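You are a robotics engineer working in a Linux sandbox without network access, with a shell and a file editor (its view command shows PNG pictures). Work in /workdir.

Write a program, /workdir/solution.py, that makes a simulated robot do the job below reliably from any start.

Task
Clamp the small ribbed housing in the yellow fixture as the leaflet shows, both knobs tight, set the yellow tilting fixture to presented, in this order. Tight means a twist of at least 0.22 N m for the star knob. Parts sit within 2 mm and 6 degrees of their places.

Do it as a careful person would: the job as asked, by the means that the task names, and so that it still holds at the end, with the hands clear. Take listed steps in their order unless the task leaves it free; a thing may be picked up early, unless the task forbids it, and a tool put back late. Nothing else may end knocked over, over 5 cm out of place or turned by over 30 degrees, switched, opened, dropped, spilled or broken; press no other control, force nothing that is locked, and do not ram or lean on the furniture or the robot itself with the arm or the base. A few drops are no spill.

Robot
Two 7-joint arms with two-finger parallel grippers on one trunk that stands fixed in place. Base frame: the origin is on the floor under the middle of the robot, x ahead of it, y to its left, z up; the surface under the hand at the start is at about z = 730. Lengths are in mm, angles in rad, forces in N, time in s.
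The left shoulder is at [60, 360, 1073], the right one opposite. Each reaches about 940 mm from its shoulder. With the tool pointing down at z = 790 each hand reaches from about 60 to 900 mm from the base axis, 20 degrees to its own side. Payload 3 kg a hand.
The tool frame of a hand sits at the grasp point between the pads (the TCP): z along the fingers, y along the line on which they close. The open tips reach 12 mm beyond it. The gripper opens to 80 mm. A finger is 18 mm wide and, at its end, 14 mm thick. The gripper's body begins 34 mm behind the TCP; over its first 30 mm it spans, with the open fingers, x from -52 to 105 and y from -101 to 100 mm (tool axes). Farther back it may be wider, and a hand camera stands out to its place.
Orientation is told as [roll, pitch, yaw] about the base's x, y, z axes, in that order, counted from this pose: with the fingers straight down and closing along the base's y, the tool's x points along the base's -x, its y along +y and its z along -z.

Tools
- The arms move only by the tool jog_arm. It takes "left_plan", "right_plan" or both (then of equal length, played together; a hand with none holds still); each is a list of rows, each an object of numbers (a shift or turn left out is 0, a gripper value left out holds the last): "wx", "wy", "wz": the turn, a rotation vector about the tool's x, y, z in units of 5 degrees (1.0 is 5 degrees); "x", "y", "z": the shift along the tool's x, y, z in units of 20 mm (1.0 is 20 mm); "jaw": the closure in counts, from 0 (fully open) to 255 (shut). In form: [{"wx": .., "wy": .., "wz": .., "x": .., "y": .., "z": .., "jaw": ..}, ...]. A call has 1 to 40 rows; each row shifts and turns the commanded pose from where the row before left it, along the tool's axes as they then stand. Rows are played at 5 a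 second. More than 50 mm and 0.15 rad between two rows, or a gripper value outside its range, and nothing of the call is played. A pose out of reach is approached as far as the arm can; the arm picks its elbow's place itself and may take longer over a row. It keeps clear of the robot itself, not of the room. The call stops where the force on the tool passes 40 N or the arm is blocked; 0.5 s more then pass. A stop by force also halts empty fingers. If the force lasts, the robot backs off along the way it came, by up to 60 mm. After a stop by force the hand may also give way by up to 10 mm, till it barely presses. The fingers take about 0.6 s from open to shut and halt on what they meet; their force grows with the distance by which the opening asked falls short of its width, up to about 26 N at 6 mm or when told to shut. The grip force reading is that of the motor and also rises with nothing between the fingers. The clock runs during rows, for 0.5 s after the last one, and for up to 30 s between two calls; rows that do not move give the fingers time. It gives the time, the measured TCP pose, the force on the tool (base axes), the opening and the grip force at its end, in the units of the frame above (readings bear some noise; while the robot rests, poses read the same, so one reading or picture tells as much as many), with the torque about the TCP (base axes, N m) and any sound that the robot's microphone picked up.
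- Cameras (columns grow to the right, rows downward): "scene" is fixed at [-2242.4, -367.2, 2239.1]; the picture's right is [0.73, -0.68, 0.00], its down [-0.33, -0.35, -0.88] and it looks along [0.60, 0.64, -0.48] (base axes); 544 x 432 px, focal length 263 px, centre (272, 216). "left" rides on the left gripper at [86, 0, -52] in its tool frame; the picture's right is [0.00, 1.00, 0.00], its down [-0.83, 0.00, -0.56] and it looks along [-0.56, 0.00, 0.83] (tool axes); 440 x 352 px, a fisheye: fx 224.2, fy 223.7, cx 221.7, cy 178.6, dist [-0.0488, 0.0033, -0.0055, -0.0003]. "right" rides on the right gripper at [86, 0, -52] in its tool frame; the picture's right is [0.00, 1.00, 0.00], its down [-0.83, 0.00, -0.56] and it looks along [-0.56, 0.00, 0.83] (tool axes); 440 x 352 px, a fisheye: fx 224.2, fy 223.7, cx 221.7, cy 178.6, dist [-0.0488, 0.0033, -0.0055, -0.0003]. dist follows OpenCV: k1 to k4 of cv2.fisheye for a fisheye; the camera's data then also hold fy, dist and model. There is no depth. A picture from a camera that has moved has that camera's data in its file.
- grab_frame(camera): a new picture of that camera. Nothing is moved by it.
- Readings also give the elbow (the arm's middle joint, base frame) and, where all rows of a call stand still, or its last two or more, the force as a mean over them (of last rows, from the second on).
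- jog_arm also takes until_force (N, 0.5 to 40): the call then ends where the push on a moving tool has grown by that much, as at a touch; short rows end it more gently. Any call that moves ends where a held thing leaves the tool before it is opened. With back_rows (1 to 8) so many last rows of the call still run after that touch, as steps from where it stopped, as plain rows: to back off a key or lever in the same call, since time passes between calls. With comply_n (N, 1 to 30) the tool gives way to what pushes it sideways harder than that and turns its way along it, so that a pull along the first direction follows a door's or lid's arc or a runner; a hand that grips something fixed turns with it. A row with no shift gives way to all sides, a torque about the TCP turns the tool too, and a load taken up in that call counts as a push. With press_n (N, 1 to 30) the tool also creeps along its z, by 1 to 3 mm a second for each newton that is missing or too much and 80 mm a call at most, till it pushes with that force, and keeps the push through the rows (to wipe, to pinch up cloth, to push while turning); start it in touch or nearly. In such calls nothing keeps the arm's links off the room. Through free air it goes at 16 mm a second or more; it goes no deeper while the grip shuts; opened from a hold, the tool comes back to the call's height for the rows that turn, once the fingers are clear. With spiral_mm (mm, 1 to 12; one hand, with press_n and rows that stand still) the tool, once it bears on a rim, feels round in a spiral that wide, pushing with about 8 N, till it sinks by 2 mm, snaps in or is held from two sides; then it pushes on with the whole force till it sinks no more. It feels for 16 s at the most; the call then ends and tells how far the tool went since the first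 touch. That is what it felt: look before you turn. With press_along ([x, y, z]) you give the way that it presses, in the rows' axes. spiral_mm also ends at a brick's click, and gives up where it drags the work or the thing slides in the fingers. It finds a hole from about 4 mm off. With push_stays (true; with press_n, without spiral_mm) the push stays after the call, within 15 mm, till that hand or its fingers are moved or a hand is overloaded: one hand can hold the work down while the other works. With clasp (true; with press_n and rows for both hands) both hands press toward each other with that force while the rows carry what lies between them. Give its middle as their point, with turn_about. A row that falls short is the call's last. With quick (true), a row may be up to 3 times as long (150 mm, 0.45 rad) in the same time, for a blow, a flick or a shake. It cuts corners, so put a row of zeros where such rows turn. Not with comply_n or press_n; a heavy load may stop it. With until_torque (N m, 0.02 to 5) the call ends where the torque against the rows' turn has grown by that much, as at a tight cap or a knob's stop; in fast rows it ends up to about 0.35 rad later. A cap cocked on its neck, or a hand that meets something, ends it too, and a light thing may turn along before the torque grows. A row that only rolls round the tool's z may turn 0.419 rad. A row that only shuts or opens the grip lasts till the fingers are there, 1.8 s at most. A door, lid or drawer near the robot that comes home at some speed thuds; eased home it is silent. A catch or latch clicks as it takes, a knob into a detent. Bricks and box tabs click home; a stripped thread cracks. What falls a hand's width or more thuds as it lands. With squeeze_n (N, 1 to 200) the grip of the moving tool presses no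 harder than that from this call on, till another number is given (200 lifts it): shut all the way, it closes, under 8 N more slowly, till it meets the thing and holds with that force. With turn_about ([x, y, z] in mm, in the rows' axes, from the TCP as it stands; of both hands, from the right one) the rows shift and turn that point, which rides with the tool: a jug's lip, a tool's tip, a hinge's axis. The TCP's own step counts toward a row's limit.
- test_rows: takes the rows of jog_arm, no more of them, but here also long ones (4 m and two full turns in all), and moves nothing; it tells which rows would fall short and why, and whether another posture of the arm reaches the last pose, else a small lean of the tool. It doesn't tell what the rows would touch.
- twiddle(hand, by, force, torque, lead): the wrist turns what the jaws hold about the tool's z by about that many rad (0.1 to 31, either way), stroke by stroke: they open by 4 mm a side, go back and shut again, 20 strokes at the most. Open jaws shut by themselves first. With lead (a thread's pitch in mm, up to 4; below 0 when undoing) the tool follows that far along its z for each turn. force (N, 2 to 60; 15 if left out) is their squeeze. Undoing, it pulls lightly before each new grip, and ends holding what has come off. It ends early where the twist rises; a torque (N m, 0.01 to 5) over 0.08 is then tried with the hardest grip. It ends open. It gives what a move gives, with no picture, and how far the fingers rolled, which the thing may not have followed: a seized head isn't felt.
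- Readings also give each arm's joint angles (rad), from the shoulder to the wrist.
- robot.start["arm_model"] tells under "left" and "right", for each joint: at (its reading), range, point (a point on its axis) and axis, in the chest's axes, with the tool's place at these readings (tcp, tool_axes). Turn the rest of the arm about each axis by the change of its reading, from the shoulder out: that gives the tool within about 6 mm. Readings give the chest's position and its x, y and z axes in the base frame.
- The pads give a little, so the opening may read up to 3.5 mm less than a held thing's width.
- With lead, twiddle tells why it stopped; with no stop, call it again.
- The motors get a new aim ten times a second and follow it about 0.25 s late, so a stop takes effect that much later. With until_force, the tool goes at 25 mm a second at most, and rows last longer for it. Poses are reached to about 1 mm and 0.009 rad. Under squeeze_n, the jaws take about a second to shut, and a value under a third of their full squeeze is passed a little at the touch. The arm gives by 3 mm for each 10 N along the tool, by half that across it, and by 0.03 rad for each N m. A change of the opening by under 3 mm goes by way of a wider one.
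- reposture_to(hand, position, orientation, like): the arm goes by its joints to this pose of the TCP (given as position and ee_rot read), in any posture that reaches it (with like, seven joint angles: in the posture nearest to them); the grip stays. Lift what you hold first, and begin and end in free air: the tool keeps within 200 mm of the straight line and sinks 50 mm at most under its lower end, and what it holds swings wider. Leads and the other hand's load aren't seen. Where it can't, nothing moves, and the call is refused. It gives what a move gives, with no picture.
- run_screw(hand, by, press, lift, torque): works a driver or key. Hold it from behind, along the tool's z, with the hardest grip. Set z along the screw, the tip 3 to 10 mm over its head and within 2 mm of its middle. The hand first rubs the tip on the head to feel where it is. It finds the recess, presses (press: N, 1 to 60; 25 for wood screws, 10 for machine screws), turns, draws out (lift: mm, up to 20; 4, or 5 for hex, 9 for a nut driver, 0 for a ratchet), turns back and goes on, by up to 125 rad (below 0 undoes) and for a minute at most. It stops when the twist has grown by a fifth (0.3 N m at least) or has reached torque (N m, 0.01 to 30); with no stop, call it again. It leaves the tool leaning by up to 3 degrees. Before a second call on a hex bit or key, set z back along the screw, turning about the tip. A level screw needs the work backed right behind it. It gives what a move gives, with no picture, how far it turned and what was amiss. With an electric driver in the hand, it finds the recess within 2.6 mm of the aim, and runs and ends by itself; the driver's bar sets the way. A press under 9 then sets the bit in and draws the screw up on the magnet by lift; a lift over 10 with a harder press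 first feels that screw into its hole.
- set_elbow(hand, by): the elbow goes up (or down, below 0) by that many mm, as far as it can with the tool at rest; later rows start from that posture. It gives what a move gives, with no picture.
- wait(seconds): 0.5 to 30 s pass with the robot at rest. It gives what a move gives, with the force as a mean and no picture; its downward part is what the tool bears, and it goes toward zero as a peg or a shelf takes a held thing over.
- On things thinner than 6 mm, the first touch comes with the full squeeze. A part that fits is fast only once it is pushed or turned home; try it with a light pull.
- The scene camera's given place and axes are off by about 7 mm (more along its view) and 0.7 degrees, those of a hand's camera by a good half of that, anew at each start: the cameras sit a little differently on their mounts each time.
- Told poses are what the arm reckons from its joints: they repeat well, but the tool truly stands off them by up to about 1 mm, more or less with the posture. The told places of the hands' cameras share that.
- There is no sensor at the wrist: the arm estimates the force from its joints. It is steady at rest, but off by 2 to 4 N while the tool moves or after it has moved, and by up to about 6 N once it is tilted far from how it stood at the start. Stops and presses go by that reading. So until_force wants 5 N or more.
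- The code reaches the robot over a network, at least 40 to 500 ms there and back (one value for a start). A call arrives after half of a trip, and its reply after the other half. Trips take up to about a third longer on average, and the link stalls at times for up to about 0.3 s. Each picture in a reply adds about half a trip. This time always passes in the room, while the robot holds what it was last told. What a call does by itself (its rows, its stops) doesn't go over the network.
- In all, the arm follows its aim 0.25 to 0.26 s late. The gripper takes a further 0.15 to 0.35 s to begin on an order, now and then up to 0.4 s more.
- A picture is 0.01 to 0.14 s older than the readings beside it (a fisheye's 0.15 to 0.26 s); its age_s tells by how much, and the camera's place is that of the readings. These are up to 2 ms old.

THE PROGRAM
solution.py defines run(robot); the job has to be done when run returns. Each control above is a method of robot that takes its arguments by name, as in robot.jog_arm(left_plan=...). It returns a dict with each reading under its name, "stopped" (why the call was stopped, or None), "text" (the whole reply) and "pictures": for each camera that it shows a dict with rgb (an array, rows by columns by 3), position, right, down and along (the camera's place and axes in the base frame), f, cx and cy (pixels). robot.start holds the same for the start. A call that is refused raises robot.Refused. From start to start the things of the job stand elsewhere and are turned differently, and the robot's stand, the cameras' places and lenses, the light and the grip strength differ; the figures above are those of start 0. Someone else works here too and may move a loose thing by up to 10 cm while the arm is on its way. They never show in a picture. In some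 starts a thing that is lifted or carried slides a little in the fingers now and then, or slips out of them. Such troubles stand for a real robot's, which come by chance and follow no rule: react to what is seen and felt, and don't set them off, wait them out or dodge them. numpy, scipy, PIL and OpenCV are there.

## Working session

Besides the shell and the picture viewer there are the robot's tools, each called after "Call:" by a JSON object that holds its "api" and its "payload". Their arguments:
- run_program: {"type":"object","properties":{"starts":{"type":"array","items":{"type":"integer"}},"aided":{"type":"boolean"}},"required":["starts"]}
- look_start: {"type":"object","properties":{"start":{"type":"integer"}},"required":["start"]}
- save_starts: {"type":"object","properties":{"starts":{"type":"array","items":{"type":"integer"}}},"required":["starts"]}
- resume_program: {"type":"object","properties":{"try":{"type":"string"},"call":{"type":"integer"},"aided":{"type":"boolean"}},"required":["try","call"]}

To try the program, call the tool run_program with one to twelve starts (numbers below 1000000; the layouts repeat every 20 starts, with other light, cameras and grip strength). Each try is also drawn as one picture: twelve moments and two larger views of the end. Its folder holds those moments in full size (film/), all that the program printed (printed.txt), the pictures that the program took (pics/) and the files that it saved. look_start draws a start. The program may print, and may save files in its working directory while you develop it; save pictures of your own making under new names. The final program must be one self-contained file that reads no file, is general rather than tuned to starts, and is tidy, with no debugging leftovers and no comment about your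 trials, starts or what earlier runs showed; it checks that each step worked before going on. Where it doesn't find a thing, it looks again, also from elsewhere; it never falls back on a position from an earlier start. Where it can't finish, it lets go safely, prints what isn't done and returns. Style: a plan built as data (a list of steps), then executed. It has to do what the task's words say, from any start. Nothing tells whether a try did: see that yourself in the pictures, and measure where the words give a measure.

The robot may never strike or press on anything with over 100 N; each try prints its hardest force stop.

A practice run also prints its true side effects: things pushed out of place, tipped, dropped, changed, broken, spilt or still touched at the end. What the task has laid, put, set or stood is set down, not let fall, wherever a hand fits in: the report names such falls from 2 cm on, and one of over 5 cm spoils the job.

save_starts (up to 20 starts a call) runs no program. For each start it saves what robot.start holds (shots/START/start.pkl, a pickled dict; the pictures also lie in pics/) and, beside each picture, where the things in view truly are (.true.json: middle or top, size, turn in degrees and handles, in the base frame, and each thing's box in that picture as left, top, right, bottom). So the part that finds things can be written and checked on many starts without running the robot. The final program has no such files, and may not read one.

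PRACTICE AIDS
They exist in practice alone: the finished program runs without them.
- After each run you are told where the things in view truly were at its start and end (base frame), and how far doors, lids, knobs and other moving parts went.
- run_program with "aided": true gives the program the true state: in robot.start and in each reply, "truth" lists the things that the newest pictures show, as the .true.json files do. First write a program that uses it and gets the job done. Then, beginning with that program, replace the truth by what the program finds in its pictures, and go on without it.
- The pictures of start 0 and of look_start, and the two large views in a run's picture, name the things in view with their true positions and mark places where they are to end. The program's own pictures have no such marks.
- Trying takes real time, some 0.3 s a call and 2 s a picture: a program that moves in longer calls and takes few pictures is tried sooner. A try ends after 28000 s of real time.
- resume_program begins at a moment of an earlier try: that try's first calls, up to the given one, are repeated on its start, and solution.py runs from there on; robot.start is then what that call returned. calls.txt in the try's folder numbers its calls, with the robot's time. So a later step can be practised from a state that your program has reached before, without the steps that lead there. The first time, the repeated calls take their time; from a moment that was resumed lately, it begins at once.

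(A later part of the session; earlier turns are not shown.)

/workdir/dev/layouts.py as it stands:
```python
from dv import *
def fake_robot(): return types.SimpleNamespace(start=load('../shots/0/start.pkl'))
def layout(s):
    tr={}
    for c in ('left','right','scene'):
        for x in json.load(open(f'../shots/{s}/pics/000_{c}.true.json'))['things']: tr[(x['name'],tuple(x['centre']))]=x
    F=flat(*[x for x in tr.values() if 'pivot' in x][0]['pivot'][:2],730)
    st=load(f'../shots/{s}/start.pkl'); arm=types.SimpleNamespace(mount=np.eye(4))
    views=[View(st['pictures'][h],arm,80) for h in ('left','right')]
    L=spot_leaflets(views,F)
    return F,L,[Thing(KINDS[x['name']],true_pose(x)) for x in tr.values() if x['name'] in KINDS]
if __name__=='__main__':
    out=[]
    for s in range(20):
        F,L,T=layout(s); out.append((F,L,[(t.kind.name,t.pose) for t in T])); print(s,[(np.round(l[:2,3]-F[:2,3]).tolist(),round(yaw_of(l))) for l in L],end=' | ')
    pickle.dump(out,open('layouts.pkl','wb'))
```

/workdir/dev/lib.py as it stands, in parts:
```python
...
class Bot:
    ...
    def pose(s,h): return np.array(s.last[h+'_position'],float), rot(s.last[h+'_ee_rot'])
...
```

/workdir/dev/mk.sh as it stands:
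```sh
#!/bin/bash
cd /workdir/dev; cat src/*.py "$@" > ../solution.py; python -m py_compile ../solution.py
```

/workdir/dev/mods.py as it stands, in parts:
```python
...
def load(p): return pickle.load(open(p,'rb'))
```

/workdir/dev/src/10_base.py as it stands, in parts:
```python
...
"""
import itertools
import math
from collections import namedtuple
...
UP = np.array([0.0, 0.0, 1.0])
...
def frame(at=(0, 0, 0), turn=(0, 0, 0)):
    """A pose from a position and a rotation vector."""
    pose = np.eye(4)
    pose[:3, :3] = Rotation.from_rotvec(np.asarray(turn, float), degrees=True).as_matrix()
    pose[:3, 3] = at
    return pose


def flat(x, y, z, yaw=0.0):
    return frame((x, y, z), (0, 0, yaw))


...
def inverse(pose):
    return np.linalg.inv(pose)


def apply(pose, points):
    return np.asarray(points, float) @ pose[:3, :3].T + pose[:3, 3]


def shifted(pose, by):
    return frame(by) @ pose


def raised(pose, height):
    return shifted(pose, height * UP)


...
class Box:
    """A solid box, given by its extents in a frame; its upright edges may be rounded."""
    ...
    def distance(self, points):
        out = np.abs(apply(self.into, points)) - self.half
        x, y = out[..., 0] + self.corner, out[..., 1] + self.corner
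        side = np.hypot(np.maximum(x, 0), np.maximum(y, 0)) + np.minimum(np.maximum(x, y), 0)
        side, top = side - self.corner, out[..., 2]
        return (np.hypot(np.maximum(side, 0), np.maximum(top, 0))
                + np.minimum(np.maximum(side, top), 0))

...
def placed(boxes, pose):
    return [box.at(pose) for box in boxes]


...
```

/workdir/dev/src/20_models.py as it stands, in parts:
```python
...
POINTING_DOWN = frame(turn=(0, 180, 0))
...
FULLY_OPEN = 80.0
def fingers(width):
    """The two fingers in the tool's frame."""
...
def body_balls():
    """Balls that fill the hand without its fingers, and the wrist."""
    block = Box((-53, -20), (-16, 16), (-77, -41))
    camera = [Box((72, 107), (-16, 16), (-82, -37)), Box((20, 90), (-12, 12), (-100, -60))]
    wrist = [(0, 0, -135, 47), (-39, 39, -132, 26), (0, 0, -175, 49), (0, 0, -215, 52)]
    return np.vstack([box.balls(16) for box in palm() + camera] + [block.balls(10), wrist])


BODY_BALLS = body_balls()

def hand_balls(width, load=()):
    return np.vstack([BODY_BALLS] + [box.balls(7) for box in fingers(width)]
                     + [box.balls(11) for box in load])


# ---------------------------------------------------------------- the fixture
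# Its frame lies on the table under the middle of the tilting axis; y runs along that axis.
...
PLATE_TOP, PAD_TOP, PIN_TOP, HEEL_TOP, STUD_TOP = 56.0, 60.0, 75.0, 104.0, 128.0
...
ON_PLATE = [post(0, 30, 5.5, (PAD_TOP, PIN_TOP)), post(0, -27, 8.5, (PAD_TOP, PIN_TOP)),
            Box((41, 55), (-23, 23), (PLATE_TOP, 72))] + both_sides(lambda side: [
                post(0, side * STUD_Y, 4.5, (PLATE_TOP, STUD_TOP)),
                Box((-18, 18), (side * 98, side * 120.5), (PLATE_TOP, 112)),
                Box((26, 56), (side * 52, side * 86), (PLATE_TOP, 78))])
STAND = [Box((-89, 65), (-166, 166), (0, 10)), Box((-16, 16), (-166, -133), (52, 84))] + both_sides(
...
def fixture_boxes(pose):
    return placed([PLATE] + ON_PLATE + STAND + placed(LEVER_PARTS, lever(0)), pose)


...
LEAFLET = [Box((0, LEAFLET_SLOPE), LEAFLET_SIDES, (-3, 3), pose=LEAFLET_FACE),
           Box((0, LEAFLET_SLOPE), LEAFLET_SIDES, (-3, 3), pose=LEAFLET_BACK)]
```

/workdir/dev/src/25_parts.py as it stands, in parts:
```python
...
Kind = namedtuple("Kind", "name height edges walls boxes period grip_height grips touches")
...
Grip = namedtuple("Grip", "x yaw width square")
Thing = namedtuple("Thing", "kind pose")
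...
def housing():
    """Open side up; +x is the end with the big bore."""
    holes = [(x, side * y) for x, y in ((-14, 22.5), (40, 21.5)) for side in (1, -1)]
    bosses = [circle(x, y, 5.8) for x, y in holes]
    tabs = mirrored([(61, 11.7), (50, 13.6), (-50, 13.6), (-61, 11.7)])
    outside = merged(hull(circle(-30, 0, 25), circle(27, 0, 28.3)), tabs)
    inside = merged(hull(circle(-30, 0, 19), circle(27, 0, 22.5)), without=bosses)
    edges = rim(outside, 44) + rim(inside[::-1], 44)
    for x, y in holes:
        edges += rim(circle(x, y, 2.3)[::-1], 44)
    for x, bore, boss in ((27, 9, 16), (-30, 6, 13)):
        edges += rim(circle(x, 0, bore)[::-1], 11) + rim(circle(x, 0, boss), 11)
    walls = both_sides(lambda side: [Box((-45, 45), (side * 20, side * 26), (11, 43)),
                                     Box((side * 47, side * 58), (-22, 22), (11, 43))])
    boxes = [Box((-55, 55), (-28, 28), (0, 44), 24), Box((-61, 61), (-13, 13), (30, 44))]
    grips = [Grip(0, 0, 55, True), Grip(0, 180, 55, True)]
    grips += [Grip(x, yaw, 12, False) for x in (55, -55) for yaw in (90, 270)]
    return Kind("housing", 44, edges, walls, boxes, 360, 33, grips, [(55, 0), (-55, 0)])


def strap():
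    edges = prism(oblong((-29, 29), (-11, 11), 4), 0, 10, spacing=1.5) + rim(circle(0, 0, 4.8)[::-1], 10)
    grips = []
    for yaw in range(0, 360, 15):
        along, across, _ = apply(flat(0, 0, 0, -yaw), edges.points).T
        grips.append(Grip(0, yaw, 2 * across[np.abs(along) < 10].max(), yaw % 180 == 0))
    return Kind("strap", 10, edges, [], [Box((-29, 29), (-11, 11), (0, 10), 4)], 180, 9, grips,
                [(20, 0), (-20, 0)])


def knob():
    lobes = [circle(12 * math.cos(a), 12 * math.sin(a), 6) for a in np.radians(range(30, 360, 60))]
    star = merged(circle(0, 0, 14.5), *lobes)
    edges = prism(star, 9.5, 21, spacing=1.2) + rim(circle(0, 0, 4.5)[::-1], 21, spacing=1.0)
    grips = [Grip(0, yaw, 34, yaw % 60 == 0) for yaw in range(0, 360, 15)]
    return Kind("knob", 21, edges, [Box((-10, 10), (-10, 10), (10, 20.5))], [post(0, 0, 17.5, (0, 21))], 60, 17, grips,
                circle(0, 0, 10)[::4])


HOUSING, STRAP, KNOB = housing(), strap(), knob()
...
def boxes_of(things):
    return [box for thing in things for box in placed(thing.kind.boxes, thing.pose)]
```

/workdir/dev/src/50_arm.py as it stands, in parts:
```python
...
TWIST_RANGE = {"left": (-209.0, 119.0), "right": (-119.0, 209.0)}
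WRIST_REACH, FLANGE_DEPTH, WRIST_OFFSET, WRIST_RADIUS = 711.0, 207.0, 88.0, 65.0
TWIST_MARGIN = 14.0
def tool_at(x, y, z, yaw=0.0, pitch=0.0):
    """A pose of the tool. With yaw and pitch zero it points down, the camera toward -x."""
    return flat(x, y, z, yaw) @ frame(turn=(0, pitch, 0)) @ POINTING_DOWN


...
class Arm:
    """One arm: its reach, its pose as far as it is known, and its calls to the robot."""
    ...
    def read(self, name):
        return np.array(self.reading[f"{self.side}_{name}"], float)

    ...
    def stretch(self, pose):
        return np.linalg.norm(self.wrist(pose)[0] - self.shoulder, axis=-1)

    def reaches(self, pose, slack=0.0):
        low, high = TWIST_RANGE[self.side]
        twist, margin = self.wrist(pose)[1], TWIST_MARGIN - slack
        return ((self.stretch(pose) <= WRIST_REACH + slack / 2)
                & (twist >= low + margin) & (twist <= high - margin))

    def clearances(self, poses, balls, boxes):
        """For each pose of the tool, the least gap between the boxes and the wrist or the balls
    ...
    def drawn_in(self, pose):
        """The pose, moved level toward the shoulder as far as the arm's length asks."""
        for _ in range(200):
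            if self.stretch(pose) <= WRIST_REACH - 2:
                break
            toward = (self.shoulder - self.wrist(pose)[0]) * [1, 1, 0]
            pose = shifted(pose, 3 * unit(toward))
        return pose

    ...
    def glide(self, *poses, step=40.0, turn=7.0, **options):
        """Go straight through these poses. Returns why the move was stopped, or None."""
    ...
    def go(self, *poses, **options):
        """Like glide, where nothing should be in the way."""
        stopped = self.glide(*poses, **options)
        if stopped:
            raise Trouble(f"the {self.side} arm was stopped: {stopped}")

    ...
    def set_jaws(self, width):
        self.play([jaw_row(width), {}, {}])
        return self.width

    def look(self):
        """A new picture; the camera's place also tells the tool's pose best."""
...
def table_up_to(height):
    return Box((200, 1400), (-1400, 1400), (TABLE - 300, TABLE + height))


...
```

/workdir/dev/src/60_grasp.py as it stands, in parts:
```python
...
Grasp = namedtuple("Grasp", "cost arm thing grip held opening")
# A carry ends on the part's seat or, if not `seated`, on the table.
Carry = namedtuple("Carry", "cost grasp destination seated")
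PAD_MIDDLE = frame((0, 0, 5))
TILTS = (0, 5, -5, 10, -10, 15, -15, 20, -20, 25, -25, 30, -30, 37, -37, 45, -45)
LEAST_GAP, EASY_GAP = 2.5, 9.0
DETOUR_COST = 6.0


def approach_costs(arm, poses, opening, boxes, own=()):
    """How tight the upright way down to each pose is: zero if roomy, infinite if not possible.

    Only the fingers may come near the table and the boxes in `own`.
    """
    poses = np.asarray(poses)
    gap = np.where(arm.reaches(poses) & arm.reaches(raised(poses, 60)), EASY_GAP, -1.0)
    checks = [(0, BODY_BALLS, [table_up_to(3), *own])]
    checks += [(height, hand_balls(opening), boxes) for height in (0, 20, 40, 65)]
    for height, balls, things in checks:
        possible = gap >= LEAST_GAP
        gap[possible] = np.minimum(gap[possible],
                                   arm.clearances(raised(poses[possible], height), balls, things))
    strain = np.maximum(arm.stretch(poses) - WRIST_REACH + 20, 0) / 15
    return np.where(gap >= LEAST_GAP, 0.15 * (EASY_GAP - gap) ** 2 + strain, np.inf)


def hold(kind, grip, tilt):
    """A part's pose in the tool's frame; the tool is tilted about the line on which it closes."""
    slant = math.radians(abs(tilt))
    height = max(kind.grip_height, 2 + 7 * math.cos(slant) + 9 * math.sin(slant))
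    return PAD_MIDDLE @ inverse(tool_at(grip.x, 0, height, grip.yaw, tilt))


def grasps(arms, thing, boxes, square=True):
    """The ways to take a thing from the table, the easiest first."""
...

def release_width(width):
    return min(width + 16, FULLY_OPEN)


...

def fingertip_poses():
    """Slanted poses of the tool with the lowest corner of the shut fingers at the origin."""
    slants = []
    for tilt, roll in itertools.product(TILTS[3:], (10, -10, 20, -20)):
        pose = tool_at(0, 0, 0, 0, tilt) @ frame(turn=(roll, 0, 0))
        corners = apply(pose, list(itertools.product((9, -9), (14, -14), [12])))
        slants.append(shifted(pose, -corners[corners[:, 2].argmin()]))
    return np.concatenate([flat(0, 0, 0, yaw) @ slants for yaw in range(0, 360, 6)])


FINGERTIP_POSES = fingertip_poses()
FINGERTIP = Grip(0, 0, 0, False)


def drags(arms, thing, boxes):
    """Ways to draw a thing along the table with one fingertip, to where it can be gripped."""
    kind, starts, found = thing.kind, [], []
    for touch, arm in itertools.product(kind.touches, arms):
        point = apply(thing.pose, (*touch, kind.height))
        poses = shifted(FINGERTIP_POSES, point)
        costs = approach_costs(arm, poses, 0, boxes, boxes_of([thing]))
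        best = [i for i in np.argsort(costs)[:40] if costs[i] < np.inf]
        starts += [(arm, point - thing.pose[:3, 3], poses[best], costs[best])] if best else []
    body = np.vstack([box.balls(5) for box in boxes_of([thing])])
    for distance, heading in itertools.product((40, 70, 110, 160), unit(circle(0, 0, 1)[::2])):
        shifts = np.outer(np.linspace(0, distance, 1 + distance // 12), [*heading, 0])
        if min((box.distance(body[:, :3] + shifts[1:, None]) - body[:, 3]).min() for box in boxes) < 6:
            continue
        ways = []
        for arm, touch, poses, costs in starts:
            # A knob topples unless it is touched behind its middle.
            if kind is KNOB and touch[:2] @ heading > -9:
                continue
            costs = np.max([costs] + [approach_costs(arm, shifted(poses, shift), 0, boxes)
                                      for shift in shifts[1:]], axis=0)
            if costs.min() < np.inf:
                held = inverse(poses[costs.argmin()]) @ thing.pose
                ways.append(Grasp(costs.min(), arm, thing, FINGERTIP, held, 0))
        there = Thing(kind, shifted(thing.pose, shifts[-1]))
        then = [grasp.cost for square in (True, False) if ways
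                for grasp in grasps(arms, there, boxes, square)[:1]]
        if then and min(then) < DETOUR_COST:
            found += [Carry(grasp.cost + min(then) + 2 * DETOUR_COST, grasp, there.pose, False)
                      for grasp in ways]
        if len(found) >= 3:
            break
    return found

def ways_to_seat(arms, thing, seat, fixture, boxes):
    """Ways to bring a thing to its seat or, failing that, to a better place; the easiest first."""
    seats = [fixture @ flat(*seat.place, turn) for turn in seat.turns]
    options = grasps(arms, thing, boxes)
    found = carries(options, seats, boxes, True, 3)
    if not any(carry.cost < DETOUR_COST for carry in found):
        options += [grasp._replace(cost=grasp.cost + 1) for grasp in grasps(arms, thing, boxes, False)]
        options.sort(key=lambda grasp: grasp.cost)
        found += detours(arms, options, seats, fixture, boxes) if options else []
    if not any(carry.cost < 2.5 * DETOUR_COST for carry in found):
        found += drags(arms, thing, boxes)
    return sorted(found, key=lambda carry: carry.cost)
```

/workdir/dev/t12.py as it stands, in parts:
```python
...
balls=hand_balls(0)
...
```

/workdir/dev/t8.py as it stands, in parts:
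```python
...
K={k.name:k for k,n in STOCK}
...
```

Call:
{"api": "run_program", "payload": {"starts": [8], "aided": true}}

```text
start 8: the program ran to its end; ended at 136 s after 93 calls; force stops 0; side effects: none; picture: runs/021_start8/film.png
truly, at the start (base frame, mm): small ribbed housing middle [425.0, 142.0, 752.0], turned -97.0 degrees; clamp strap middle [755.0, 12.0, 735.0], turned -5.0 degrees; clamp strap middle [831.0, 312.0, 735.0], turned -164.0 degrees; star knob middle [637.0, -297.0, 740.0], turned -20.0 degrees; star knob middle [515.0, -216.0, 740.0], turned 116.0 degrees; yellow tilting fixture middle [631.0, -32.0, 795.0], turned to -0.0 degrees (shut 0.0, open 40.0); oil seal middle [588.0, -453.0, 736.0], turned -90.0 degrees; wide bore plug middle [673.0, -453.0, 738.0], turned -90.0 degrees
truly, at the end (base frame, mm): small ribbed housing middle [425.0, 142.0, 752.0], turned -97.0 degrees; clamp strap middle [755.0, 12.0, 735.0], turned -5.0 degrees; clamp strap middle [831.0, 312.0, 735.0], turned -164.0 degrees; star knob middle [637.0, -297.0, 740.0], turned -20.0 degrees; star knob middle [515.0, -216.0, 740.0], turned 116.0 degrees; yellow tilting fixture middle [631.0, -32.0, 795.0], turned to 0.2 degrees (shut 0.0, open 40.0); leaflet middle [932.0, 22.0, 863.0], turned -90.0 degrees; oil seal middle [588.0, -453.0, 736.0], turned -90.0 degrees; wide bore plug middle [673.0, -453.0, 738.0], turned -90.0 degrees
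truly, parts that move: yellow tilting fixture turns from 0 (shut) to 40 (open) degrees: -0 at the start, -0 to 1 on the way, 0.2 at the end
(-24, 0) stop [-23.4, 0.8, -59.7] | (-32, 0) stop [-32.1, -0.4, -45.1] | (-40, 0) stop [-41.2, 0.1, -41.9] | (-48, 0) stop [-47.3, 0.8, -42.0] | (-54, 0) stop [-53.2, -0.9, -42.0] | (-60, 0) stop [-60.8, 0.6, -41.8] | 
(-40, 14) stop [-39.8, 13.8, -41.9] | (-40, 20) stop [-39.7, 20.4, -55.7] | (-40, 26) stop [-40.1, 25.5, -55.6] | (-40, 32) stop [-40.3, 31.6, -59.7] | (-40, -14) stop [-39.6, -14.0, -42.1] | (-40, -20) stop [-39.9, -19.9, -55.8] | (-40, -26) stop [-40.3, -27.1, -59.8] | (-40, -32) stop [-40.4, -31.4, -59.9] | 
(-24, 45) stop [-23.7, 45.2, -39.7] | (-24, -45) stop [-23.7, -44.7, -60.0] | (-24, 80) stop [-25.0, 79.8, -55.8] | (-24, -80) free [-22.8, -80.1, -69.8] | (-30, 45) stop [-30.5, 44.7, -39.8] | (-30, -45) stop [-29.8, -45.0, -59.9] | (-30, 80) free [-30.1, 80.5, -69.5] | (-30, -80) free [-30.2, -80.5, -68.8] |
```

View /workdir/dev/a.png

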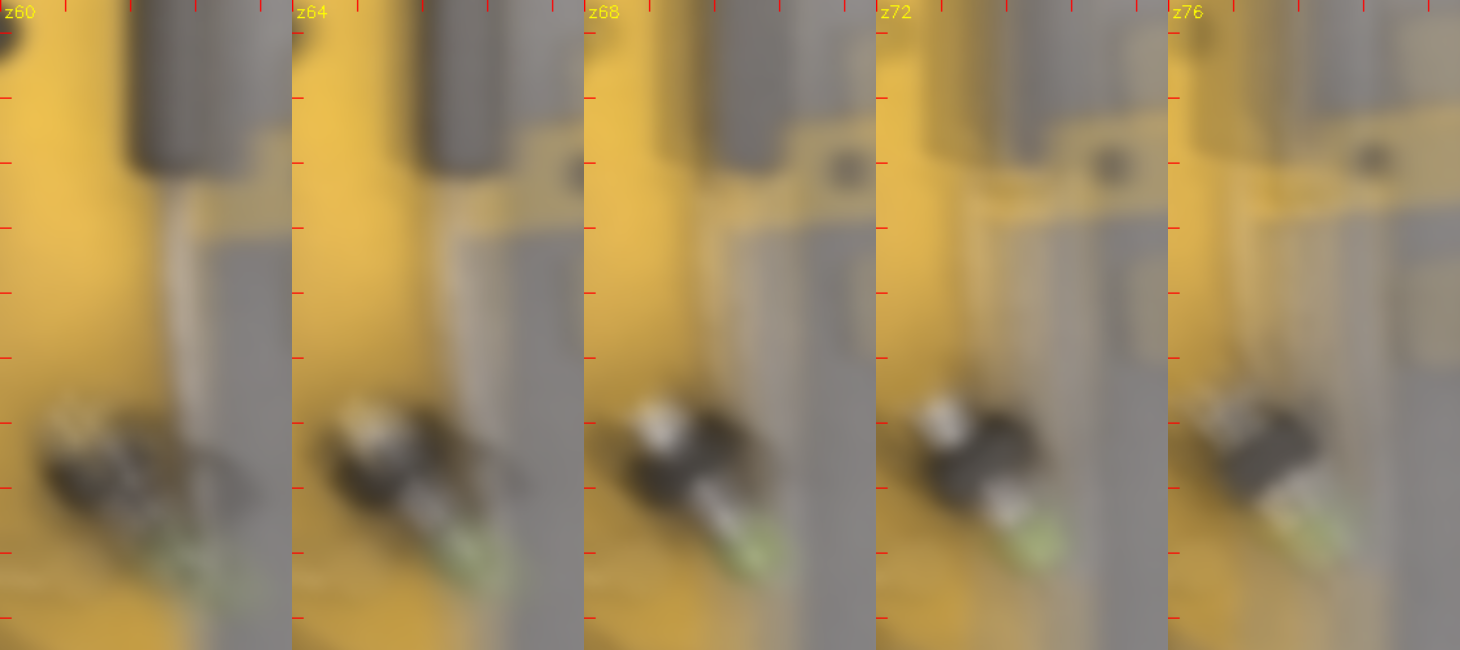

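```bash
cd /workdir/dev; cat > c5.py <<'E'
def run(robot):
    arms = {s: Arm(robot, s) for s in ('left', 'right')}
    F = flat(628, -18, 730)
    arms['right'].go(tool_at(420,-440,1100))
    arm = arms['left']; arm.set_jaws(0)
    arm.go(F@tool_at(0,60,300,0,0)); arm.go(F@tool_at(-30,80,230,0,0)); arm.look()
    S=apply(F,(0,80,128))
    for tilt,xs,ys,z0 in ((0,(-34,-40,-46,-52,-56,-60),(0,),-26),(0,(-42,),(12,18,24,-12,-18,-24),-26)):
      for x in xs:
        for y in ys:
            R=tool_at(0,0,0,0,tilt); P=shifted(R,S-apply(R,(x,y,z0)))
            arm.go(raised(P,6)); st=arm.glide(raised(P,-32),step=3,until_force=8); arm.look()
            print('stop' if st else 'free',np.round(apply(inverse(arm.pose),S),1).tolist(),end=' | ')
            arm.go(raised(P,6))
      print()
    for z in (-50,-60,-70,-80,-90,-100):
        R=tool_at(0,0,0,0,40); P=shifted(R,S-apply(R,(-62,0,z)))
        arm.go(raised(P,30)); st=arm.glide(raised(P,-30),step=3,until_force=8); arm.look()
        print('stop' if st else 'free',np.round(apply(inverse(arm.pose),S+[-4,0,0]),1).tolist(),np.round(apply(inverse(arm.pose),S+[4,0,0]),1).tolist(),end=' | ')
        arm.go(raised(P,30))
E
./mk.sh c5.py
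```

```text
(no output)
```

Call:
{"api": "run_program", "payload": {"starts": [8], "aided": true}}

```text
start 8: the program ran to its end; ended at 112 s after 77 calls; force stops 1, the hardest at 40 N; side effects: none; picture: runs/022_start8/film.png
truly, at the start (base frame, mm): small ribbed housing middle [425.0, 142.0, 752.0], turned -97.0 degrees; clamp strap middle [755.0, 12.0, 735.0], turned -5.0 degrees; clamp strap middle [831.0, 312.0, 735.0], turned -164.0 degrees; star knob middle [637.0, -297.0, 740.0], turned -20.0 degrees; star knob middle [515.0, -216.0, 740.0], turned 116.0 degrees; yellow tilting fixture middle [631.0, -32.0, 795.0], turned to -0.0 degrees (shut 0.0, open 40.0); oil seal middle [588.0, -453.0, 736.0], turned -90.0 degrees; wide bore plug middle [673.0, -453.0, 738.0], turned -90.0 degrees
truly, at the end (base frame, mm): small ribbed housing middle [425.0, 142.0, 752.0], turned -97.0 degrees; clamp strap middle [755.0, 12.0, 735.0], turned -5.0 degrees; clamp strap middle [831.0, 312.0, 735.0], turned -164.0 degrees; star knob middle [637.0, -297.0, 740.0], turned -20.0 degrees; star knob middle [515.0, -216.0, 740.0], turned 116.0 degrees; yellow tilting fixture middle [631.0, -32.0, 795.0], turned to -0.0 degrees (shut 0.0, open 40.0); oil seal middle [588.0, -453.0, 736.0], turned -90.0 degrees; leaflet middle [932.0, 22.0, 863.0], turned -90.0 degrees; wide bore plug middle [673.0, -453.0, 738.0], turned -90.0 degrees
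truly, parts that move: yellow tilting fixture turns from 0 (shut) to 40 (open) degrees: -0 at the start, -0 to -0 on the way, -0 at the end
stop [-32.7, 1.0, -45.4] | stop [-40.6, 0.2, -45.0] | stop [-45.7, 0.2, -45.4] | stop [-52.6, -0.5, -45.1] | free [-55.6, -0.4, -58.2] | free [-59.7, -0.3, -58.0] | 
stop [-42.1, 12.5, -45.1] | stop [-41.5, 18.5, -45.3] | free [-42.5, 23.3, -57.9] | stop [-42.4, -11.2, -45.2] | free [-41.7, -18.7, -58.6] | free [-41.8, -24.1, -57.7] | 
stop [-51.0, 0.2, -58.3] [-57.2, 0.2, -63.4] | stop [-51.0, 0.4, -67.7] [-57.2, 0.4, -72.9] | stop [-51.0, -0.8, -77.4] [-57.1, -0.8, -82.6] | free [-40.1, 0.4, -100.0] [-46.2, 0.4, -105.1] | free [-40.9, 0.4, -109.4] [-47.1, 0.4, -114.5] | stop [-43.2, -0.5, -117.0] [-49.3, -0.5, -122.1] |
```

```bash
cd /workdir/dev; python - <<'E'
p='src/20_models.py'; s=open(p).read()
s=s.replace("block = Box((-53, -20), (-16, 16), (-77, -41))","block = Box((-53, -24), (-16, 16), (-83, -44))").replace("block.balls(10)","block.balls(9)")
s=s.replace("Box((41, 55), (-23, 23), (PLATE_TOP, 72))","Box((38, 51), (-22.5, 22.5), (PLATE_TOP, 66))")
s=s.replace("Box((26, 56), (side * 52, side * 86), (PLATE_TOP, 78))","Box((-11, 22), (-8, 8), (PLATE_TOP, 77), 5, flat(35, side * 65, 0, side * 53))")
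open(p,'w').write(s)
E
python t12.py; export OMP_NUM_THREADS=1; python t8.py 5 7 12 14 15 16
```

```text
12 0 711 gap 8.4 toolyaw -167 [-163.93   27.49  -13.67   23.61    2.91] tw -141 0:[-44, -7, -64, 9]:8.4 3:[-44, -7, -74, 9]:9.8 6:[-16, -86, -84, 16]:13.8
12 0 716 gap 11.7 toolyaw -167 [-164.16   22.85  -13.44   21.92    5.  ] tw -143 0:[-44, -7, -64, 9]:11.7 3:[-44, -7, -74, 9]:12.4 6:[-16, -86, -84, 16]:15.3
12 1 711 gap 4.7 toolyaw 170 [-187.03   23.6   -14.23   10.      5.  ] tw -174 3:[-44, 0, -74, 9]:4.7 0:[-44, 7, -53, 9]:5.8 22:[-39, 39, -132, 26]:9.6
12 1 716 gap 9.6 toolyaw -175 [-172.25   19.37  -16.59    9.64    5.  ] tw -157 0:[-44, -7, -53, 9]:9.7 3:[-44, -7, -74, 9]:9.9 9:[-44, 7, -74, 9]:18.7
16 0 711 gap 12.5 toolyaw -150 [-146.74   11.6   -28.21  -24.      1.74] tw -133 0:[-44, -7, -53, 9]:12.5 10:[-1, -86, -50, 16]:12.8 6:[-44, 7, -74, 9]:14.4
16 0 716 gap 15.3 toolyaw -150 [212.43  10.72 -26.49 -24.     2.79] tw -134 0:[-44, -7, -53, 9]:15.3 10:[-1, -86, -50, 16]:15.7 6:[-44, 0, -74, 9]:16.5
16 1 711 gap 12.6 toolyaw -150 [-146.78   11.93  -28.27  -24.      2.17] tw -134 0:[-44, -7, -53, 9]:12.6 10:[-1, -86, -50, 16]:12.8 6:[-44, 7, -74, 9]:14.2
16 1 716 gap 15.4 toolyaw -149 [-146.99   10.64  -26.21  -23.96    2.55] tw -133 10:[-1, -86, -50, 16]:15.4 0:[-44, -7, -53, 9]:15.4 6:[-44, 0, -74, 9]:16.2
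5 l0:0.6 l0:0.2 l20Sx:11.8 l0:0.1 l0:0.0 r0:0.1 3.0
7 l0:0.6 l0:0.2 l0Sx:12.3 r0:0.1 r0:0.0 r5:0.6 3.1
12 l0:0.6 l0:0.2 NONE r20:2.2 r0:0.1 2.1
14 l0Sx:7.0 r0:0.6 l0:0.2 l20Sx:9.4 r0:0.1 l0:0.0 l0:0.0 4.0
15 l0:0.6 r0:0.1 l0:0.1 l15:2.1 r36SD[-10, 39]:15.7 r20Sx:9.3 l0:0.0 17.2
16 r0:0.6 l0:0.2 NONE r0:0.0 NONE 11.2
```

```bash
cd /workdir/dev; python - <<'E'
import pickle
print({tuple(round(x) for x in pickle.load(open(f'../shots/{s}/start.pkl','rb'))['chest position']) for s in range(20)})
p='src/50_arm.py'; s=open(p).read()
s=s.replace("= 711.0, 207.0","= 714.0, 207.0").replace("WRIST_REACH + slack / 2","WRIST_REACH + slack / 3").replace("<= WRIST_REACH - 2:","<= WRIST_REACH - 5:")
open(p,'w').write(s)
p='src/25_parts.py'; s=open(p).read()
s=s.replace("[(20, 0), (-20, 0)])","[(x, y) for x in (22, 11, -11, -22) for y in (4, -4)])").replace("[(55, 0), (-55, 0)]","[(55, 0), (-55, 0), (0, 23.5), (0, -23.5)]")
open(p,'w').write(s)
p='src/60_grasp.py'; s=open(p).read()
i=s.index('def approach_costs'); j=s.index('def hold(')
s=s[:i]+'''def approach_gaps(arm, poses, opening, boxes, own=()):
    """How much room the hand has on the upright way down to each pose; less if out of reach.

    Only the fingers may come near the table and the boxes in `own`.
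    """
    beyond = np.maximum(arm.stretch(poses) - WRIST_REACH, 0)
    gaps = np.where(arm.reaches(poses) & arm.reaches(raised(poses, 60)), EASY_GAP, -15 - beyond)
    checks = [(0, BODY_BALLS, [table_up_to(3), *own])]
    checks += [(height, hand_balls(opening), boxes) for height in (0, 20, 40, 65)]
    for height, balls, things in checks:
        possible = gaps >= LEAST_GAP
        gaps[possible] = np.minimum(gaps[possible],
                                    arm.clearances(raised(poses[possible], height), balls, things))
    return gaps


def approach_costs(arm, poses, opening, boxes, own=()):
    """Zero for a pose that is easy to come to, infinite for one that is not possible."""
    gaps = approach_gaps(arm, poses, opening, boxes, own)
    strain = np.maximum(arm.stretch(poses) - WRIST_REACH + 24, 0) / 15
    return np.where(gaps >= LEAST_GAP, 0.15 * (EASY_GAP - gaps) ** 2 + strain, np.inf)


'''+s[j:]
i=s.index('def fingertip_poses'); j=s.index('    body = np.vstack')
s=s[:i]+'''FINGERTIP = Grip(0, 0, 0, False)


def fingertip_on(point, slants):
    """Poses of the tool, slanted by (yaw, pitch, roll), with the shut fingers' lowest corner on a point."""
    poses = np.tile(POINTING_DOWN, (len(slants), 1, 1))
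    poses[:, :3, :3] = Rotation.from_euler("ZYX", slants, degrees=True).as_matrix() @ POINTING_DOWN[:3, :3]
    corners = list(itertools.product((9, -9), (14, -14), [12])) @ poses[:, :3, :3].transpose(0, 2, 1)
    poses[:, :3, 3] = point - corners[np.arange(len(poses)), corners[..., 2].argmin(axis=1)]
    return poses


def ways_to_touch(arm, point, boxes, own):
    """Poses in which a fingertip can rest on a point, found by narrowing a random search."""
    random = np.random.default_rng(0)
    slants, found = random.uniform((-180, -45, -32), (180, 45, 32), (1500, 3)), []
    for scatter in (8, 6, 4, 3, 2):
        slants = slants[np.abs(slants[:, 1:]).min(axis=1) > 6]
        poses = fingertip_on(point, slants)
        gaps = approach_gaps(arm, poses, 0, boxes, own)
        order = np.argsort(-gaps)
        found += [poses[i] for i in order[:25] if gaps[i] >= LEAST_GAP]
        slants = np.repeat(slants[order[:25]], 10, axis=0) + random.normal(0, scatter, (250, 3))
    return np.array(found)


def drags(arms, thing, boxes):
    """Ways to draw a thing along the table with one fingertip, to where it can be gripped."""
    kind, starts, found = thing.kind, [], []
    for touch, arm in itertools.product(kind.touches, arms):
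        point = apply(thing.pose, (*touch, kind.height))
        poses = ways_to_touch(arm, point, boxes, boxes_of([thing]))
        if len(poses):
            starts.append((arm, point - thing.pose[:3, 3], poses, approach_costs(arm, poses, 0, boxes)))
'''+s[j:]
open(p,'w').write(s)
E
export OMP_NUM_THREADS=1; python t8.py 12 15 & python t8.py 16; wait
```

```text
{(0, 0, 1073)}
12 l0:0.6 l0:0.2 NONE r20:2.3 r0:0.1 6.5
15 l0:0.6 r0:0.1 l0:0.1 l15:2.2 r37SD[0, 40]:16.1 r20Sx:10.0 l0:0.0 18.8
16 r0:0.6 l0:0.2 l30SD[0, 70]:16.5 l15Sx:10.3 r0:0.2 r0:0.0 NONE 37.5
```

```bash
cd /workdir/dev; cat > t13.py <<'E'
from t8 import *
LY=load('layouts.pkl')
for s,xy in ((12,(853,31)),(16,(837,-74))):
    F,L,T=LY[s]; loose=[Thing(K[n],p) for n,p in T]; t=min(loose,key=lambda t:np.linalg.norm(t.pose[:2,3]-xy))
    fitted=[Thing(HOUSING,F@flat(0,0,60,-90))]+([] if s==12 else [Thing(STRAP,F@flat(0,y,104,90)) for y in (80,-80)])
    for fit in ([],fitted):
      B=fixture_boxes(F)+[b for l in L for b in placed(LEAFLET,l)]+boxes_of(fit)
      for a in arms:
       for touch in t.kind.touches:
        P=ways_to_touch(a,apply(t.pose,(*touch,t.kind.height)),B,boxes_of([t]))
        if len(P):
            out=[]
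            for h in range(0,360,30):
                ok=np.ones(len(P),bool); d=0
                while d<120:
                    ok&=approach_gaps(a,shifted(P,(d+10)*np.array([math.cos(math.radians(h)),math.sin(math.radians(h)),0])),0,B)>=2.5
                    if not ok.any(): break
                    d+=10
                if d: out.append(f'{h}:{d}')
            print(s,len(fit),a.side[0],np.round(apply(t.pose,(*touch,0))-t.pose[:3,3])[:2],len(P),round(approach_gaps(a,P,0,B).max(),1),*out)
      for y in range(-150,151,25):
        th=Thing(t.kind,shifted(t.pose,(0,y,0))); g=sorted(grasps(arms,th,B)+grasps(arms,th,B,False),key=lambda g:g.cost)
        print(y,round(g[0].cost,1) if g else '-',end=' | ')
      print()
E
python t13.py
```

```text
12 0 l [ 8. 21.] 23 8.1 60:10 90:10 240:10 270:10
12 0 l [15. 17.] 9 8.3 60:10 90:10 120:10 240:10 270:10
12 0 l [ 2. 11.] 44 8.1 60:10 90:20 120:10 240:10 270:10 300:10
12 0 l [9. 7.] 27 8.0 60:10 90:20 120:10 270:10
-150 2.5 | -125 5.4 | -100 - | -75 - | -50 - | -25 - | 0 - | 25 - | 50 - | 75 5.9 | 100 5.5 | 125 2.3 | 150 1.9 | 
12 1 l [ 8. 21.] 1 2.6 240:10
12 1 l [ 2. 11.] 9 6.0 60:10 90:10 240:10 270:10
-150 2.5 | -125 5.4 | -100 - | -75 - | -50 - | -25 - | 0 - | 25 - | 50 - | 75 5.9 | 100 5.5 | 125 2.3 | 150 1.9 | 
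16 0 r [  2. -10.] 84 9.0 0:10 30:20 60:20 90:50 120:70 150:40 180:40 210:40 240:30 270:50 300:40 330:20
16 0 r [ 6. -8.] 89 9.0 0:10 30:10 60:20 90:60 120:20 150:10 180:40 210:30 240:30 270:60 300:30 330:20
16 0 r [ 9. -3.] 97 9.0 0:10 30:10 60:20 90:40 120:20 150:10 180:10 210:30 240:40 270:70 300:30 330:20
16 0 r [10.  2.] 95 9.0 0:10 30:10 60:10 90:40 120:20 150:10 180:10 210:30 240:40 270:70 300:30 330:20
16 0 r [8. 6.] 86 9.0 0:10 30:10 60:10 90:40 120:40 150:10 180:10 210:10 240:40 270:70 300:30 330:20
16 0 r [3. 9.] 70 8.9 0:10 60:10 90:20 120:40 150:20 180:20 210:30 240:40 270:60 300:30 330:10
16 0 r [-2. 10.] 79 7.6 0:10 30:10 60:10 90:30 120:50 150:20 180:20 210:30 240:40 270:60 300:20 330:10
16 0 r [-6.  8.] 63 7.1 0:10 30:10 60:10 90:30 120:50 150:30 180:30 210:30 240:40 270:60 300:30 330:10
16 0 r [-9.  3.] 57 7.2 0:10 30:10 60:10 90:30 120:60 150:30 180:30 210:30 240:40 270:50 300:30 330:10
16 0 r [-10.  -2.] 72 7.6 0:10 30:10 60:20 90:30 120:60 150:30 180:30 210:30 240:40 270:50 300:30 330:10
16 0 r [-8. -6.] 85 9.0 0:10 30:20 60:20 90:40 120:70 150:30 180:30 210:30 240:30 270:40 300:30 330:20
16 0 r [-3. -9.] 90 9.0 0:10 30:20 60:20 90:50 120:70 150:40 180:30 210:40 240:30 270:50 300:30 330:20
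-150 8.2 | -125 - | -100 - | -75 - | -50 - | -25 8.3 | 0 - | 25 - | 50 - | 75 - | 100 - | 125 - | 150 5.0 | 
16 3 r [  2. -10.] 82 9.0 0:10 30:20 60:20 90:50 120:40 150:20 180:20 210:20 240:30 270:50 300:40 330:20
16 3 r [ 6. -8.] 89 9.0 0:10 30:10 60:20 90:60 120:20 150:10 180:20 210:20 240:30 270:60 300:30 330:20
16 3 r [ 9. -3.] 97 9.0 0:10 30:10 60:20 90:40 120:20 150:10 180:10 210:20 240:40 270:70 300:30 330:20
16 3 r [10.  2.] 95 9.0 0:10 30:10 60:10 90:40 120:20 150:10 180:10 210:20 240:40 270:70 300:30 330:20
16 3 r [8. 6.] 86 9.0 0:10 30:10 60:20 90:40 120:20 150:10 180:10 210:20 240:40 270:70 300:40 330:20
16 3 r [3. 9.] 84 9.0 0:10 30:10 60:10 90:40 120:40 150:20 180:20 210:20 240:40 270:60 300:30 330:10
16 3 r [-2. 10.] 89 7.9 0:10 30:10 60:20 90:40 120:40 150:20 180:20 210:20 240:40 270:50 300:20 330:10
16 3 r [-6.  8.] 63 7.1 0:10 30:10 60:10 90:30 120:30 150:10 180:10 210:10 240:30 270:60 300:30 330:10
16 3 r [-9.  3.] 62 7.2 0:10 30:10 60:10 90:30 120:30 150:10 180:10 210:10 240:30 270:50 300:30 330:10
16 3 r [-10.  -2.] 72 7.6 0:10 30:10 60:20 90:30 120:30 150:10 180:10 210:10 240:30 270:50 300:30 330:10
16 3 r [-8. -6.] 85 9.0 0:10 30:20 60:20 90:40 120:30 150:10 180:10 210:10 240:30 270:40 300:30 330:20
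16 3 r [-3. -9.] 89 9.0 0:10 30:20 60:20 90:50 120:30 150:20 180:20 210:20 240:30 270:50 300:30 330:20
-150 8.2 | -125 - | -100 - | -75 - | -50 - | -25 - | 0 - | 25 - | 50 - | 75 - | 100 - | 125 - | 150 5.0 | 
```

```bash
cd /workdir/dev; python - <<'E'
p='src/60_grasp.py'; s=open(p).read()
s=s.replace('''# A carry ends on the part's seat or, if not `seated`, on the table.
Carry = namedtuple("Carry", "cost grasp destination seated")''','''# A carry ends on the part's seat or, if not `seated`, on the table. If it has a `trail` of tool
# poses, the part is not lifted but drawn along by a fingertip.
Carry = namedtuple("Carry", "cost grasp destination seated trail", defaults=[()])''')
i=s.index('def ways_to_touch'); j=s.index('def ways_to_seat')
s=s[:i]+'''def roomiest(arm, point, slants, boxes, own):
    """The indices of the slants that leave the hand most room over a point, and their gaps."""
    gaps = approach_gaps(arm, fingertip_on(point, slants), 0, boxes, own)
    gaps[np.abs(slants[:, 1:]).min(axis=1) < 6] = -np.inf
    best = np.argsort(-gaps, kind="stable")[:20]
    return best, gaps[best]


def scattered(slants, by):
    """Ten of each slant: itself and nine that differ a little."""
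    noise = np.random.default_rng(0).normal(0, by, (len(slants), 10, 3))
    return (slants[:, None] + noise * (np.arange(10) > 0)[:, None]).reshape(-1, 3)


def ways_to_touch(arm, point, boxes, own):
    """Slants with which a fingertip can rest on a point, found by narrowing a random search."""
    slants = np.random.default_rng(0).uniform((-180, -45, -32), (180, 45, 32), (1500, 3))
    for scatter in (8, 6, 4, 3, 2):
        slants = scattered(slants[roomiest(arm, point, slants, boxes, own)[0]], scatter)
    best, gaps = roomiest(arm, point, slants, boxes, own)
    return slants[best[gaps >= LEAST_GAP]], gaps[0]


def trail_of(arm, point, slants, heading, thing, boxes):
    """The longest run of poses in which the fingertip draws a thing along; the hand may pivot."""
    body = np.vstack([box.balls(5) for box in boxes_of([thing])])
    trails, shifts = slants[:, None], np.outer(np.arange(0, 240, DRAG_STEP), heading)
    for shift in shifts[1:]:
        slants = scattered(trails[:, -1], 1.5)
        own = placed(boxes_of([thing]), frame(shift))
        best, gaps = roomiest(arm, point + shift, slants, boxes, own)
        best = best[gaps >= LEAST_GAP]
        room = min((box.distance(body[:, :3] + shift) - body[:, 3]).min() for box in boxes)
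        if not len(best) or room < 4:
            break
        trails = np.concatenate([trails[best // 10], slants[best, None]], axis=1)
    return fingertip_on(point + shifts[:trails.shape[1]], trails[0])


def drags(arms, thing, fixture, boxes):
    """A way to draw a thing along the table with one fingertip, to where it can be gripped."""
    kind, starts, trails = thing.kind, [], []
    for touch, arm in itertools.product(kind.touches, arms):
        point = apply(thing.pose, (*touch, kind.height))
        slants, gap = ways_to_touch(arm, point, boxes, boxes_of([thing]))
        starts += [(gap, arm, point, slants)] if len(slants) else []
    starts.sort(key=lambda start: -start[0])
    for turn in (90, -90, 180, 120, -120, 150, -150):
        heading = (fixture @ flat(0, 0, 0, turn))[:3, 0]
        # A knob topples unless it is touched behind its middle.
        usable = [start for start in starts
                  if kind is not KNOB or (start[2] - thing.pose[:3, 3]) @ heading < -9]
        trails += [(arm, heading, trail_of(arm, point, slants, heading, thing, boxes))
                   for _, arm, point, slants in usable[:2]]
    trails.sort(key=lambda way: -len(way[2]))
    for steps in range(5, len(trails[0][2]) if trails else 0, 4):
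        for arm, heading, trail in (way for way in trails[:3] if len(way[2]) > steps):
            there = Thing(kind, shifted(thing.pose, steps * DRAG_STEP * heading))
            if any(grasp.cost < DETOUR_COST / 2 for square in (True, False)
                   for grasp in grasps(arms, there, boxes, square)):
                grasp = Grasp(0, arm, thing, FINGERTIP, inverse(trail[0]) @ thing.pose, 0)
                return [Carry(2.5 * DETOUR_COST, grasp, there.pose, False, trail[:steps + 1])]
    return []


'''+s[j:]
s=s.replace("found += drags(arms, thing, boxes)","found += drags(arms, thing, fixture, boxes)").replace("DETOUR_COST = 6.0","DETOUR_COST = 6.0\nDRAG_STEP = 8.0")
open(p,'w').write(s)
E
export OMP_NUM_THREADS=1; python t8.py 12 15 & python t8.py 16; wait
```

```text
12 l0:0.6 l0:0.2 l26SD[0, 136]:15.0 l10Sx:9.1 r0:0.2 r20:2.3 r0:0.1 11.5
15 l0:0.6 r0:0.1 l0:0.1 l15:2.2 r32SD[-36, -62]:15.0 r15:1.6 28.8
16 r0:0.6 l0:0.2 l30SD[0, 104]:15.0 l20Sx:9.0 r0:0.2 r0:0.0 NONE 43.7
```

```bash
cd /workdir/dev; cat > t13.py <<'E'
from t8 import *
LY=load('layouts.pkl')
for s,xy in ((16,(837,-74)),):
    F,L,T=LY[s]; loose=[Thing(K[n],p) for n,p in T]; t=min(loose,key=lambda t:np.linalg.norm(t.pose[:2,3]-xy))
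    fitted=[Thing(HOUSING,F@flat(0,0,60,-90))]+([] if s==12 else [Thing(STRAP,F@flat(0,y,104,90)) for y in (80,-80)])
    B=fixture_boxes(F)+[b for l in L for b in placed(LEAFLET,l)]+boxes_of(fitted)
    a=arms[1]
    for turn in (90,105,-90,-75,-105,-120):
        h=flat(0,0,0,turn)[:3,0]; p=t.pose[:3,3]-10*h+21*UP
        sl,g=ways_to_touch(a,p,B,boxes_of([t]))
        if len(sl): print(turn,round(g,1),len(trail_of(a,p,sl,h,t,B))*8)
    for x in (-20,0,20):
      for y in range(-250,1,25):
        th=Thing(t.kind,shifted(t.pose,(x,y,0))); g=sorted(grasps(arms,th,B)+grasps(arms,th,B,False),key=lambda g:g.cost)
        print(y,round(g[0].cost,1) if g else '-',end=' | ')
      print()
E
python t13.py
```

```text
90 9.0 88
105 9.0 80
-90 7.8 80
-75 8.0 104
-105 9.0 64
-120 9.0 48
-250 0.0 | -225 0.0 | -200 0.0 | -175 1.1 | -150 - | -125 - | -100 - | -75 - | -50 - | -25 - | 0 - | 
-250 0.5 | -225 0.5 | -200 0.5 | -175 2.2 | -150 8.2 | -125 - | -100 - | -75 - | -50 - | -25 - | 0 - | 
-250 1.0 | -225 1.0 | -200 1.5 | -175 4.5 | -150 - | -125 - | -100 - | -75 - | -50 7.9 | -25 4.2 | 0 - | 
```

```bash
cd /workdir/dev; cat > t13.py <<'E'
from t8 import *
LY=load('layouts.pkl')
for s,xy in ((16,(837,-74)),(15,(830,-131))):
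    F,L,T=LY[s]; loose=[Thing(K[n],p) for n,p in T]; t=min(loose,key=lambda t:np.linalg.norm(t.pose[:2,3]-xy))
    fitted=[Thing(HOUSING,F@flat(0,0,60,-90))]+([] if s==12 else [Thing(STRAP,F@flat(0,y,104,90)) for y in (80,-80)])
    B=fixture_boxes(F)+[b for l in L for b in placed(LEAFLET,l)]+boxes_of(fitted)
    for h in (17,20):
      for sh in (0,4,-4):
        H=[(yaw,tilt) for yaw in range(0,360,3) for tilt in range(-40,41,2)]
        P=np.array([t.pose@tool_at(0,0,h,yaw,tilt)@frame((sh,0,-5)) for yaw,tilt in H])
        g=approach_gaps(arms[1],P,47,B,boxes_of([t])); i=g.argmax()
        print(s,h,sh,round(g[i],1),H[i],(g>2.5).sum())
E
python t13.py
```

```text
16 17 0 -1.0 (39, -32) 0
16 17 4 0.7 (39, -30) 0
16 17 -4 1.1 (39, -32) 0
16 20 0 2.0 (39, -32) 0
16 20 4 -0.2 (39, -32) 0
16 20 -4 0.4 (39, -34) 0
15 17 0 3.6 (207, 30) 12
15 17 4 3.8 (27, -28) 9
15 17 -4 3.8 (207, 28) 8
15 20 0 4.0 (204, 32) 12
15 20 4 4.0 (204, 36) 12
15 20 -4 3.8 (204, 28) 10
```

```bash
cd /workdir/dev; python - <<'E'
p='src/10_base.py'; s=open(p).read()
s=s.replace("import itertools\n","import functools\nimport itertools\n")
open(p,'w').write(s)
p='src/20_models.py'; s=open(p).read()
i=s.index('def hand_balls'); j=s.index('# ---------------------------------------------------------------- the fixture')
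s=s[:i]+'''@functools.cache
def hand_balls(width):
    return np.vstack([BODY_BALLS] + [box.balls(7) for box in fingers(width)])


'''+s[j:]
open(p,'w').write(s)
p='src/25_parts.py'; s=open(p).read()
s=s.replace("grips.append(Grip(0, yaw, 2 * across[np.abs(along) < 10].max(), yaw % 180 == 0))","grips.append(Grip(0, yaw, round(2 * across[np.abs(along) < 10].max()), yaw % 180 == 0))")
s=s.replace("for yaw in range(0, 360, 15)]\n    return Kind(\"knob\"","for yaw in range(0, 360, 10)]\n    return Kind(\"knob\"")
open(p,'w').write(s)
p='src/60_grasp.py'; s=open(p).read()
i=s.index('def hold('); j=s.index('def release_width')
s=s[:i]+'''@functools.cache
def hold(grip_height, grip, tilt):
    """A part's pose in the tool's frame; the tool is tilted about the line on which it closes."""
    slant = math.radians(abs(tilt))
    height = max(grip_height, 2 + 7 * math.cos(slant) + 9 * math.sin(slant))
    return PAD_MIDDLE @ inverse(tool_at(grip.x, 0, height, grip.yaw, tilt))


def grasps(arms, thing, boxes, square=True):
    """The ways to take a thing from the table, the easiest first."""
    found, grips = [], [grip for grip in thing.kind.grips if grip.square == square]
    for arm, width in itertools.product(arms, sorted({grip.width for grip in grips})):
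        choices = [(grip, tilt) for grip in grips if grip.width == width for tilt in TILTS]
        holds = [hold(thing.kind.grip_height, *choice) for choice in choices]
        openings = [min(width + spare, FULLY_OPEN) for spare in (24, 13)]
        costs = np.array([approach_costs(arm, thing.pose @ inverse(holds), opening, boxes, boxes_of([thing]))
                          for opening in openings]) + [[0], [0.7]]
        found += [Grasp(cost.min() + abs(tilt) / 10, arm, thing, grip, held, openings[cost.argmin()])
                  for cost, held, (grip, tilt) in zip(costs.T, holds, choices) if cost.min() < np.inf]
    return sorted(found, key=lambda grasp: grasp.cost)


'''+s[j:]
i=s.index('    for turn in (90, -90, 180'); j=s.index('def ways_to_seat')
s=s[:i]+'''    for turn in range(0, 360, 30):
        heading = (fixture @ flat(0, 0, 0, turn))[:3, 0]
        # A knob topples unless it is touched behind its middle.
        usable = [start for start in starts
                  if kind is not KNOB or (start[2] - thing.pose[:3, 3]) @ heading < -9]
        ways = [(trail_of(arm, point, slants, heading, thing, boxes), arm, heading)
                for _, arm, point, slants in usable[:2]]
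        trails += sorted(ways, key=lambda way: len(way[0]))[-1:]
    found = []
    for steps, (trail, arm, heading) in itertools.product((3, 5, 8, 12, 16, 20, 25), trails):
        if steps < len(trail) and not any(carry.cost < DRAG_COST + 3 for carry in found):
            there = Thing(kind, shifted(thing.pose, steps * DRAG_STEP * heading))
            grasp = Grasp(0, arm, thing, FINGERTIP, inverse(trail[0]) @ thing.pose, 0)
            found += [Carry(DRAG_COST + then.cost, grasp, there.pose, False, trail[:steps + 1])
                      for square in (True, False) for then in grasps(arms, there, boxes, square)[:1]]
    return found


'''+s[j:]
s=s.replace("DETOUR_COST = 6.0\n","DETOUR_COST, DRAG_COST = 6.0, 14.0\n").replace("carry.cost < 2.5 * DETOUR_COST","carry.cost < DRAG_COST + 3").replace('"""A way to draw','"""Ways to draw')
open(p,'w').write(s)
E
export OMP_NUM_THREADS=1; python t8.py 12 15 5 7 & python t8.py 16; wait
```

```text
5 l0:0.6 l0:0.2 l20S:10.5 l0:0.1 l0:0.0 r0:0.1 0.8
7 l0:0.6 l0:0.2 l0Sx:12.3 r0:0.1 r0:0.0 r5:0.6 1.3
12 l0:0.6 l0:0.2 l26SD[0, 128]:16.2 l10Sx:9.2 r0:0.2 r20:2.3 r0:0.1 7.8
15 l0:0.6 r0:0.1 l0:0.1 l15:2.2 r30Sx:16.6 l0:0.0 2.9
16 r0:0.6 l0:0.2 l29SD[0, 96]:16.2 l20Sx:9.2 r0:0.2 r0:0.0 r18SD[12, -21]:19.3 r15Sx:12.4 r0:0.0 44.2
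```

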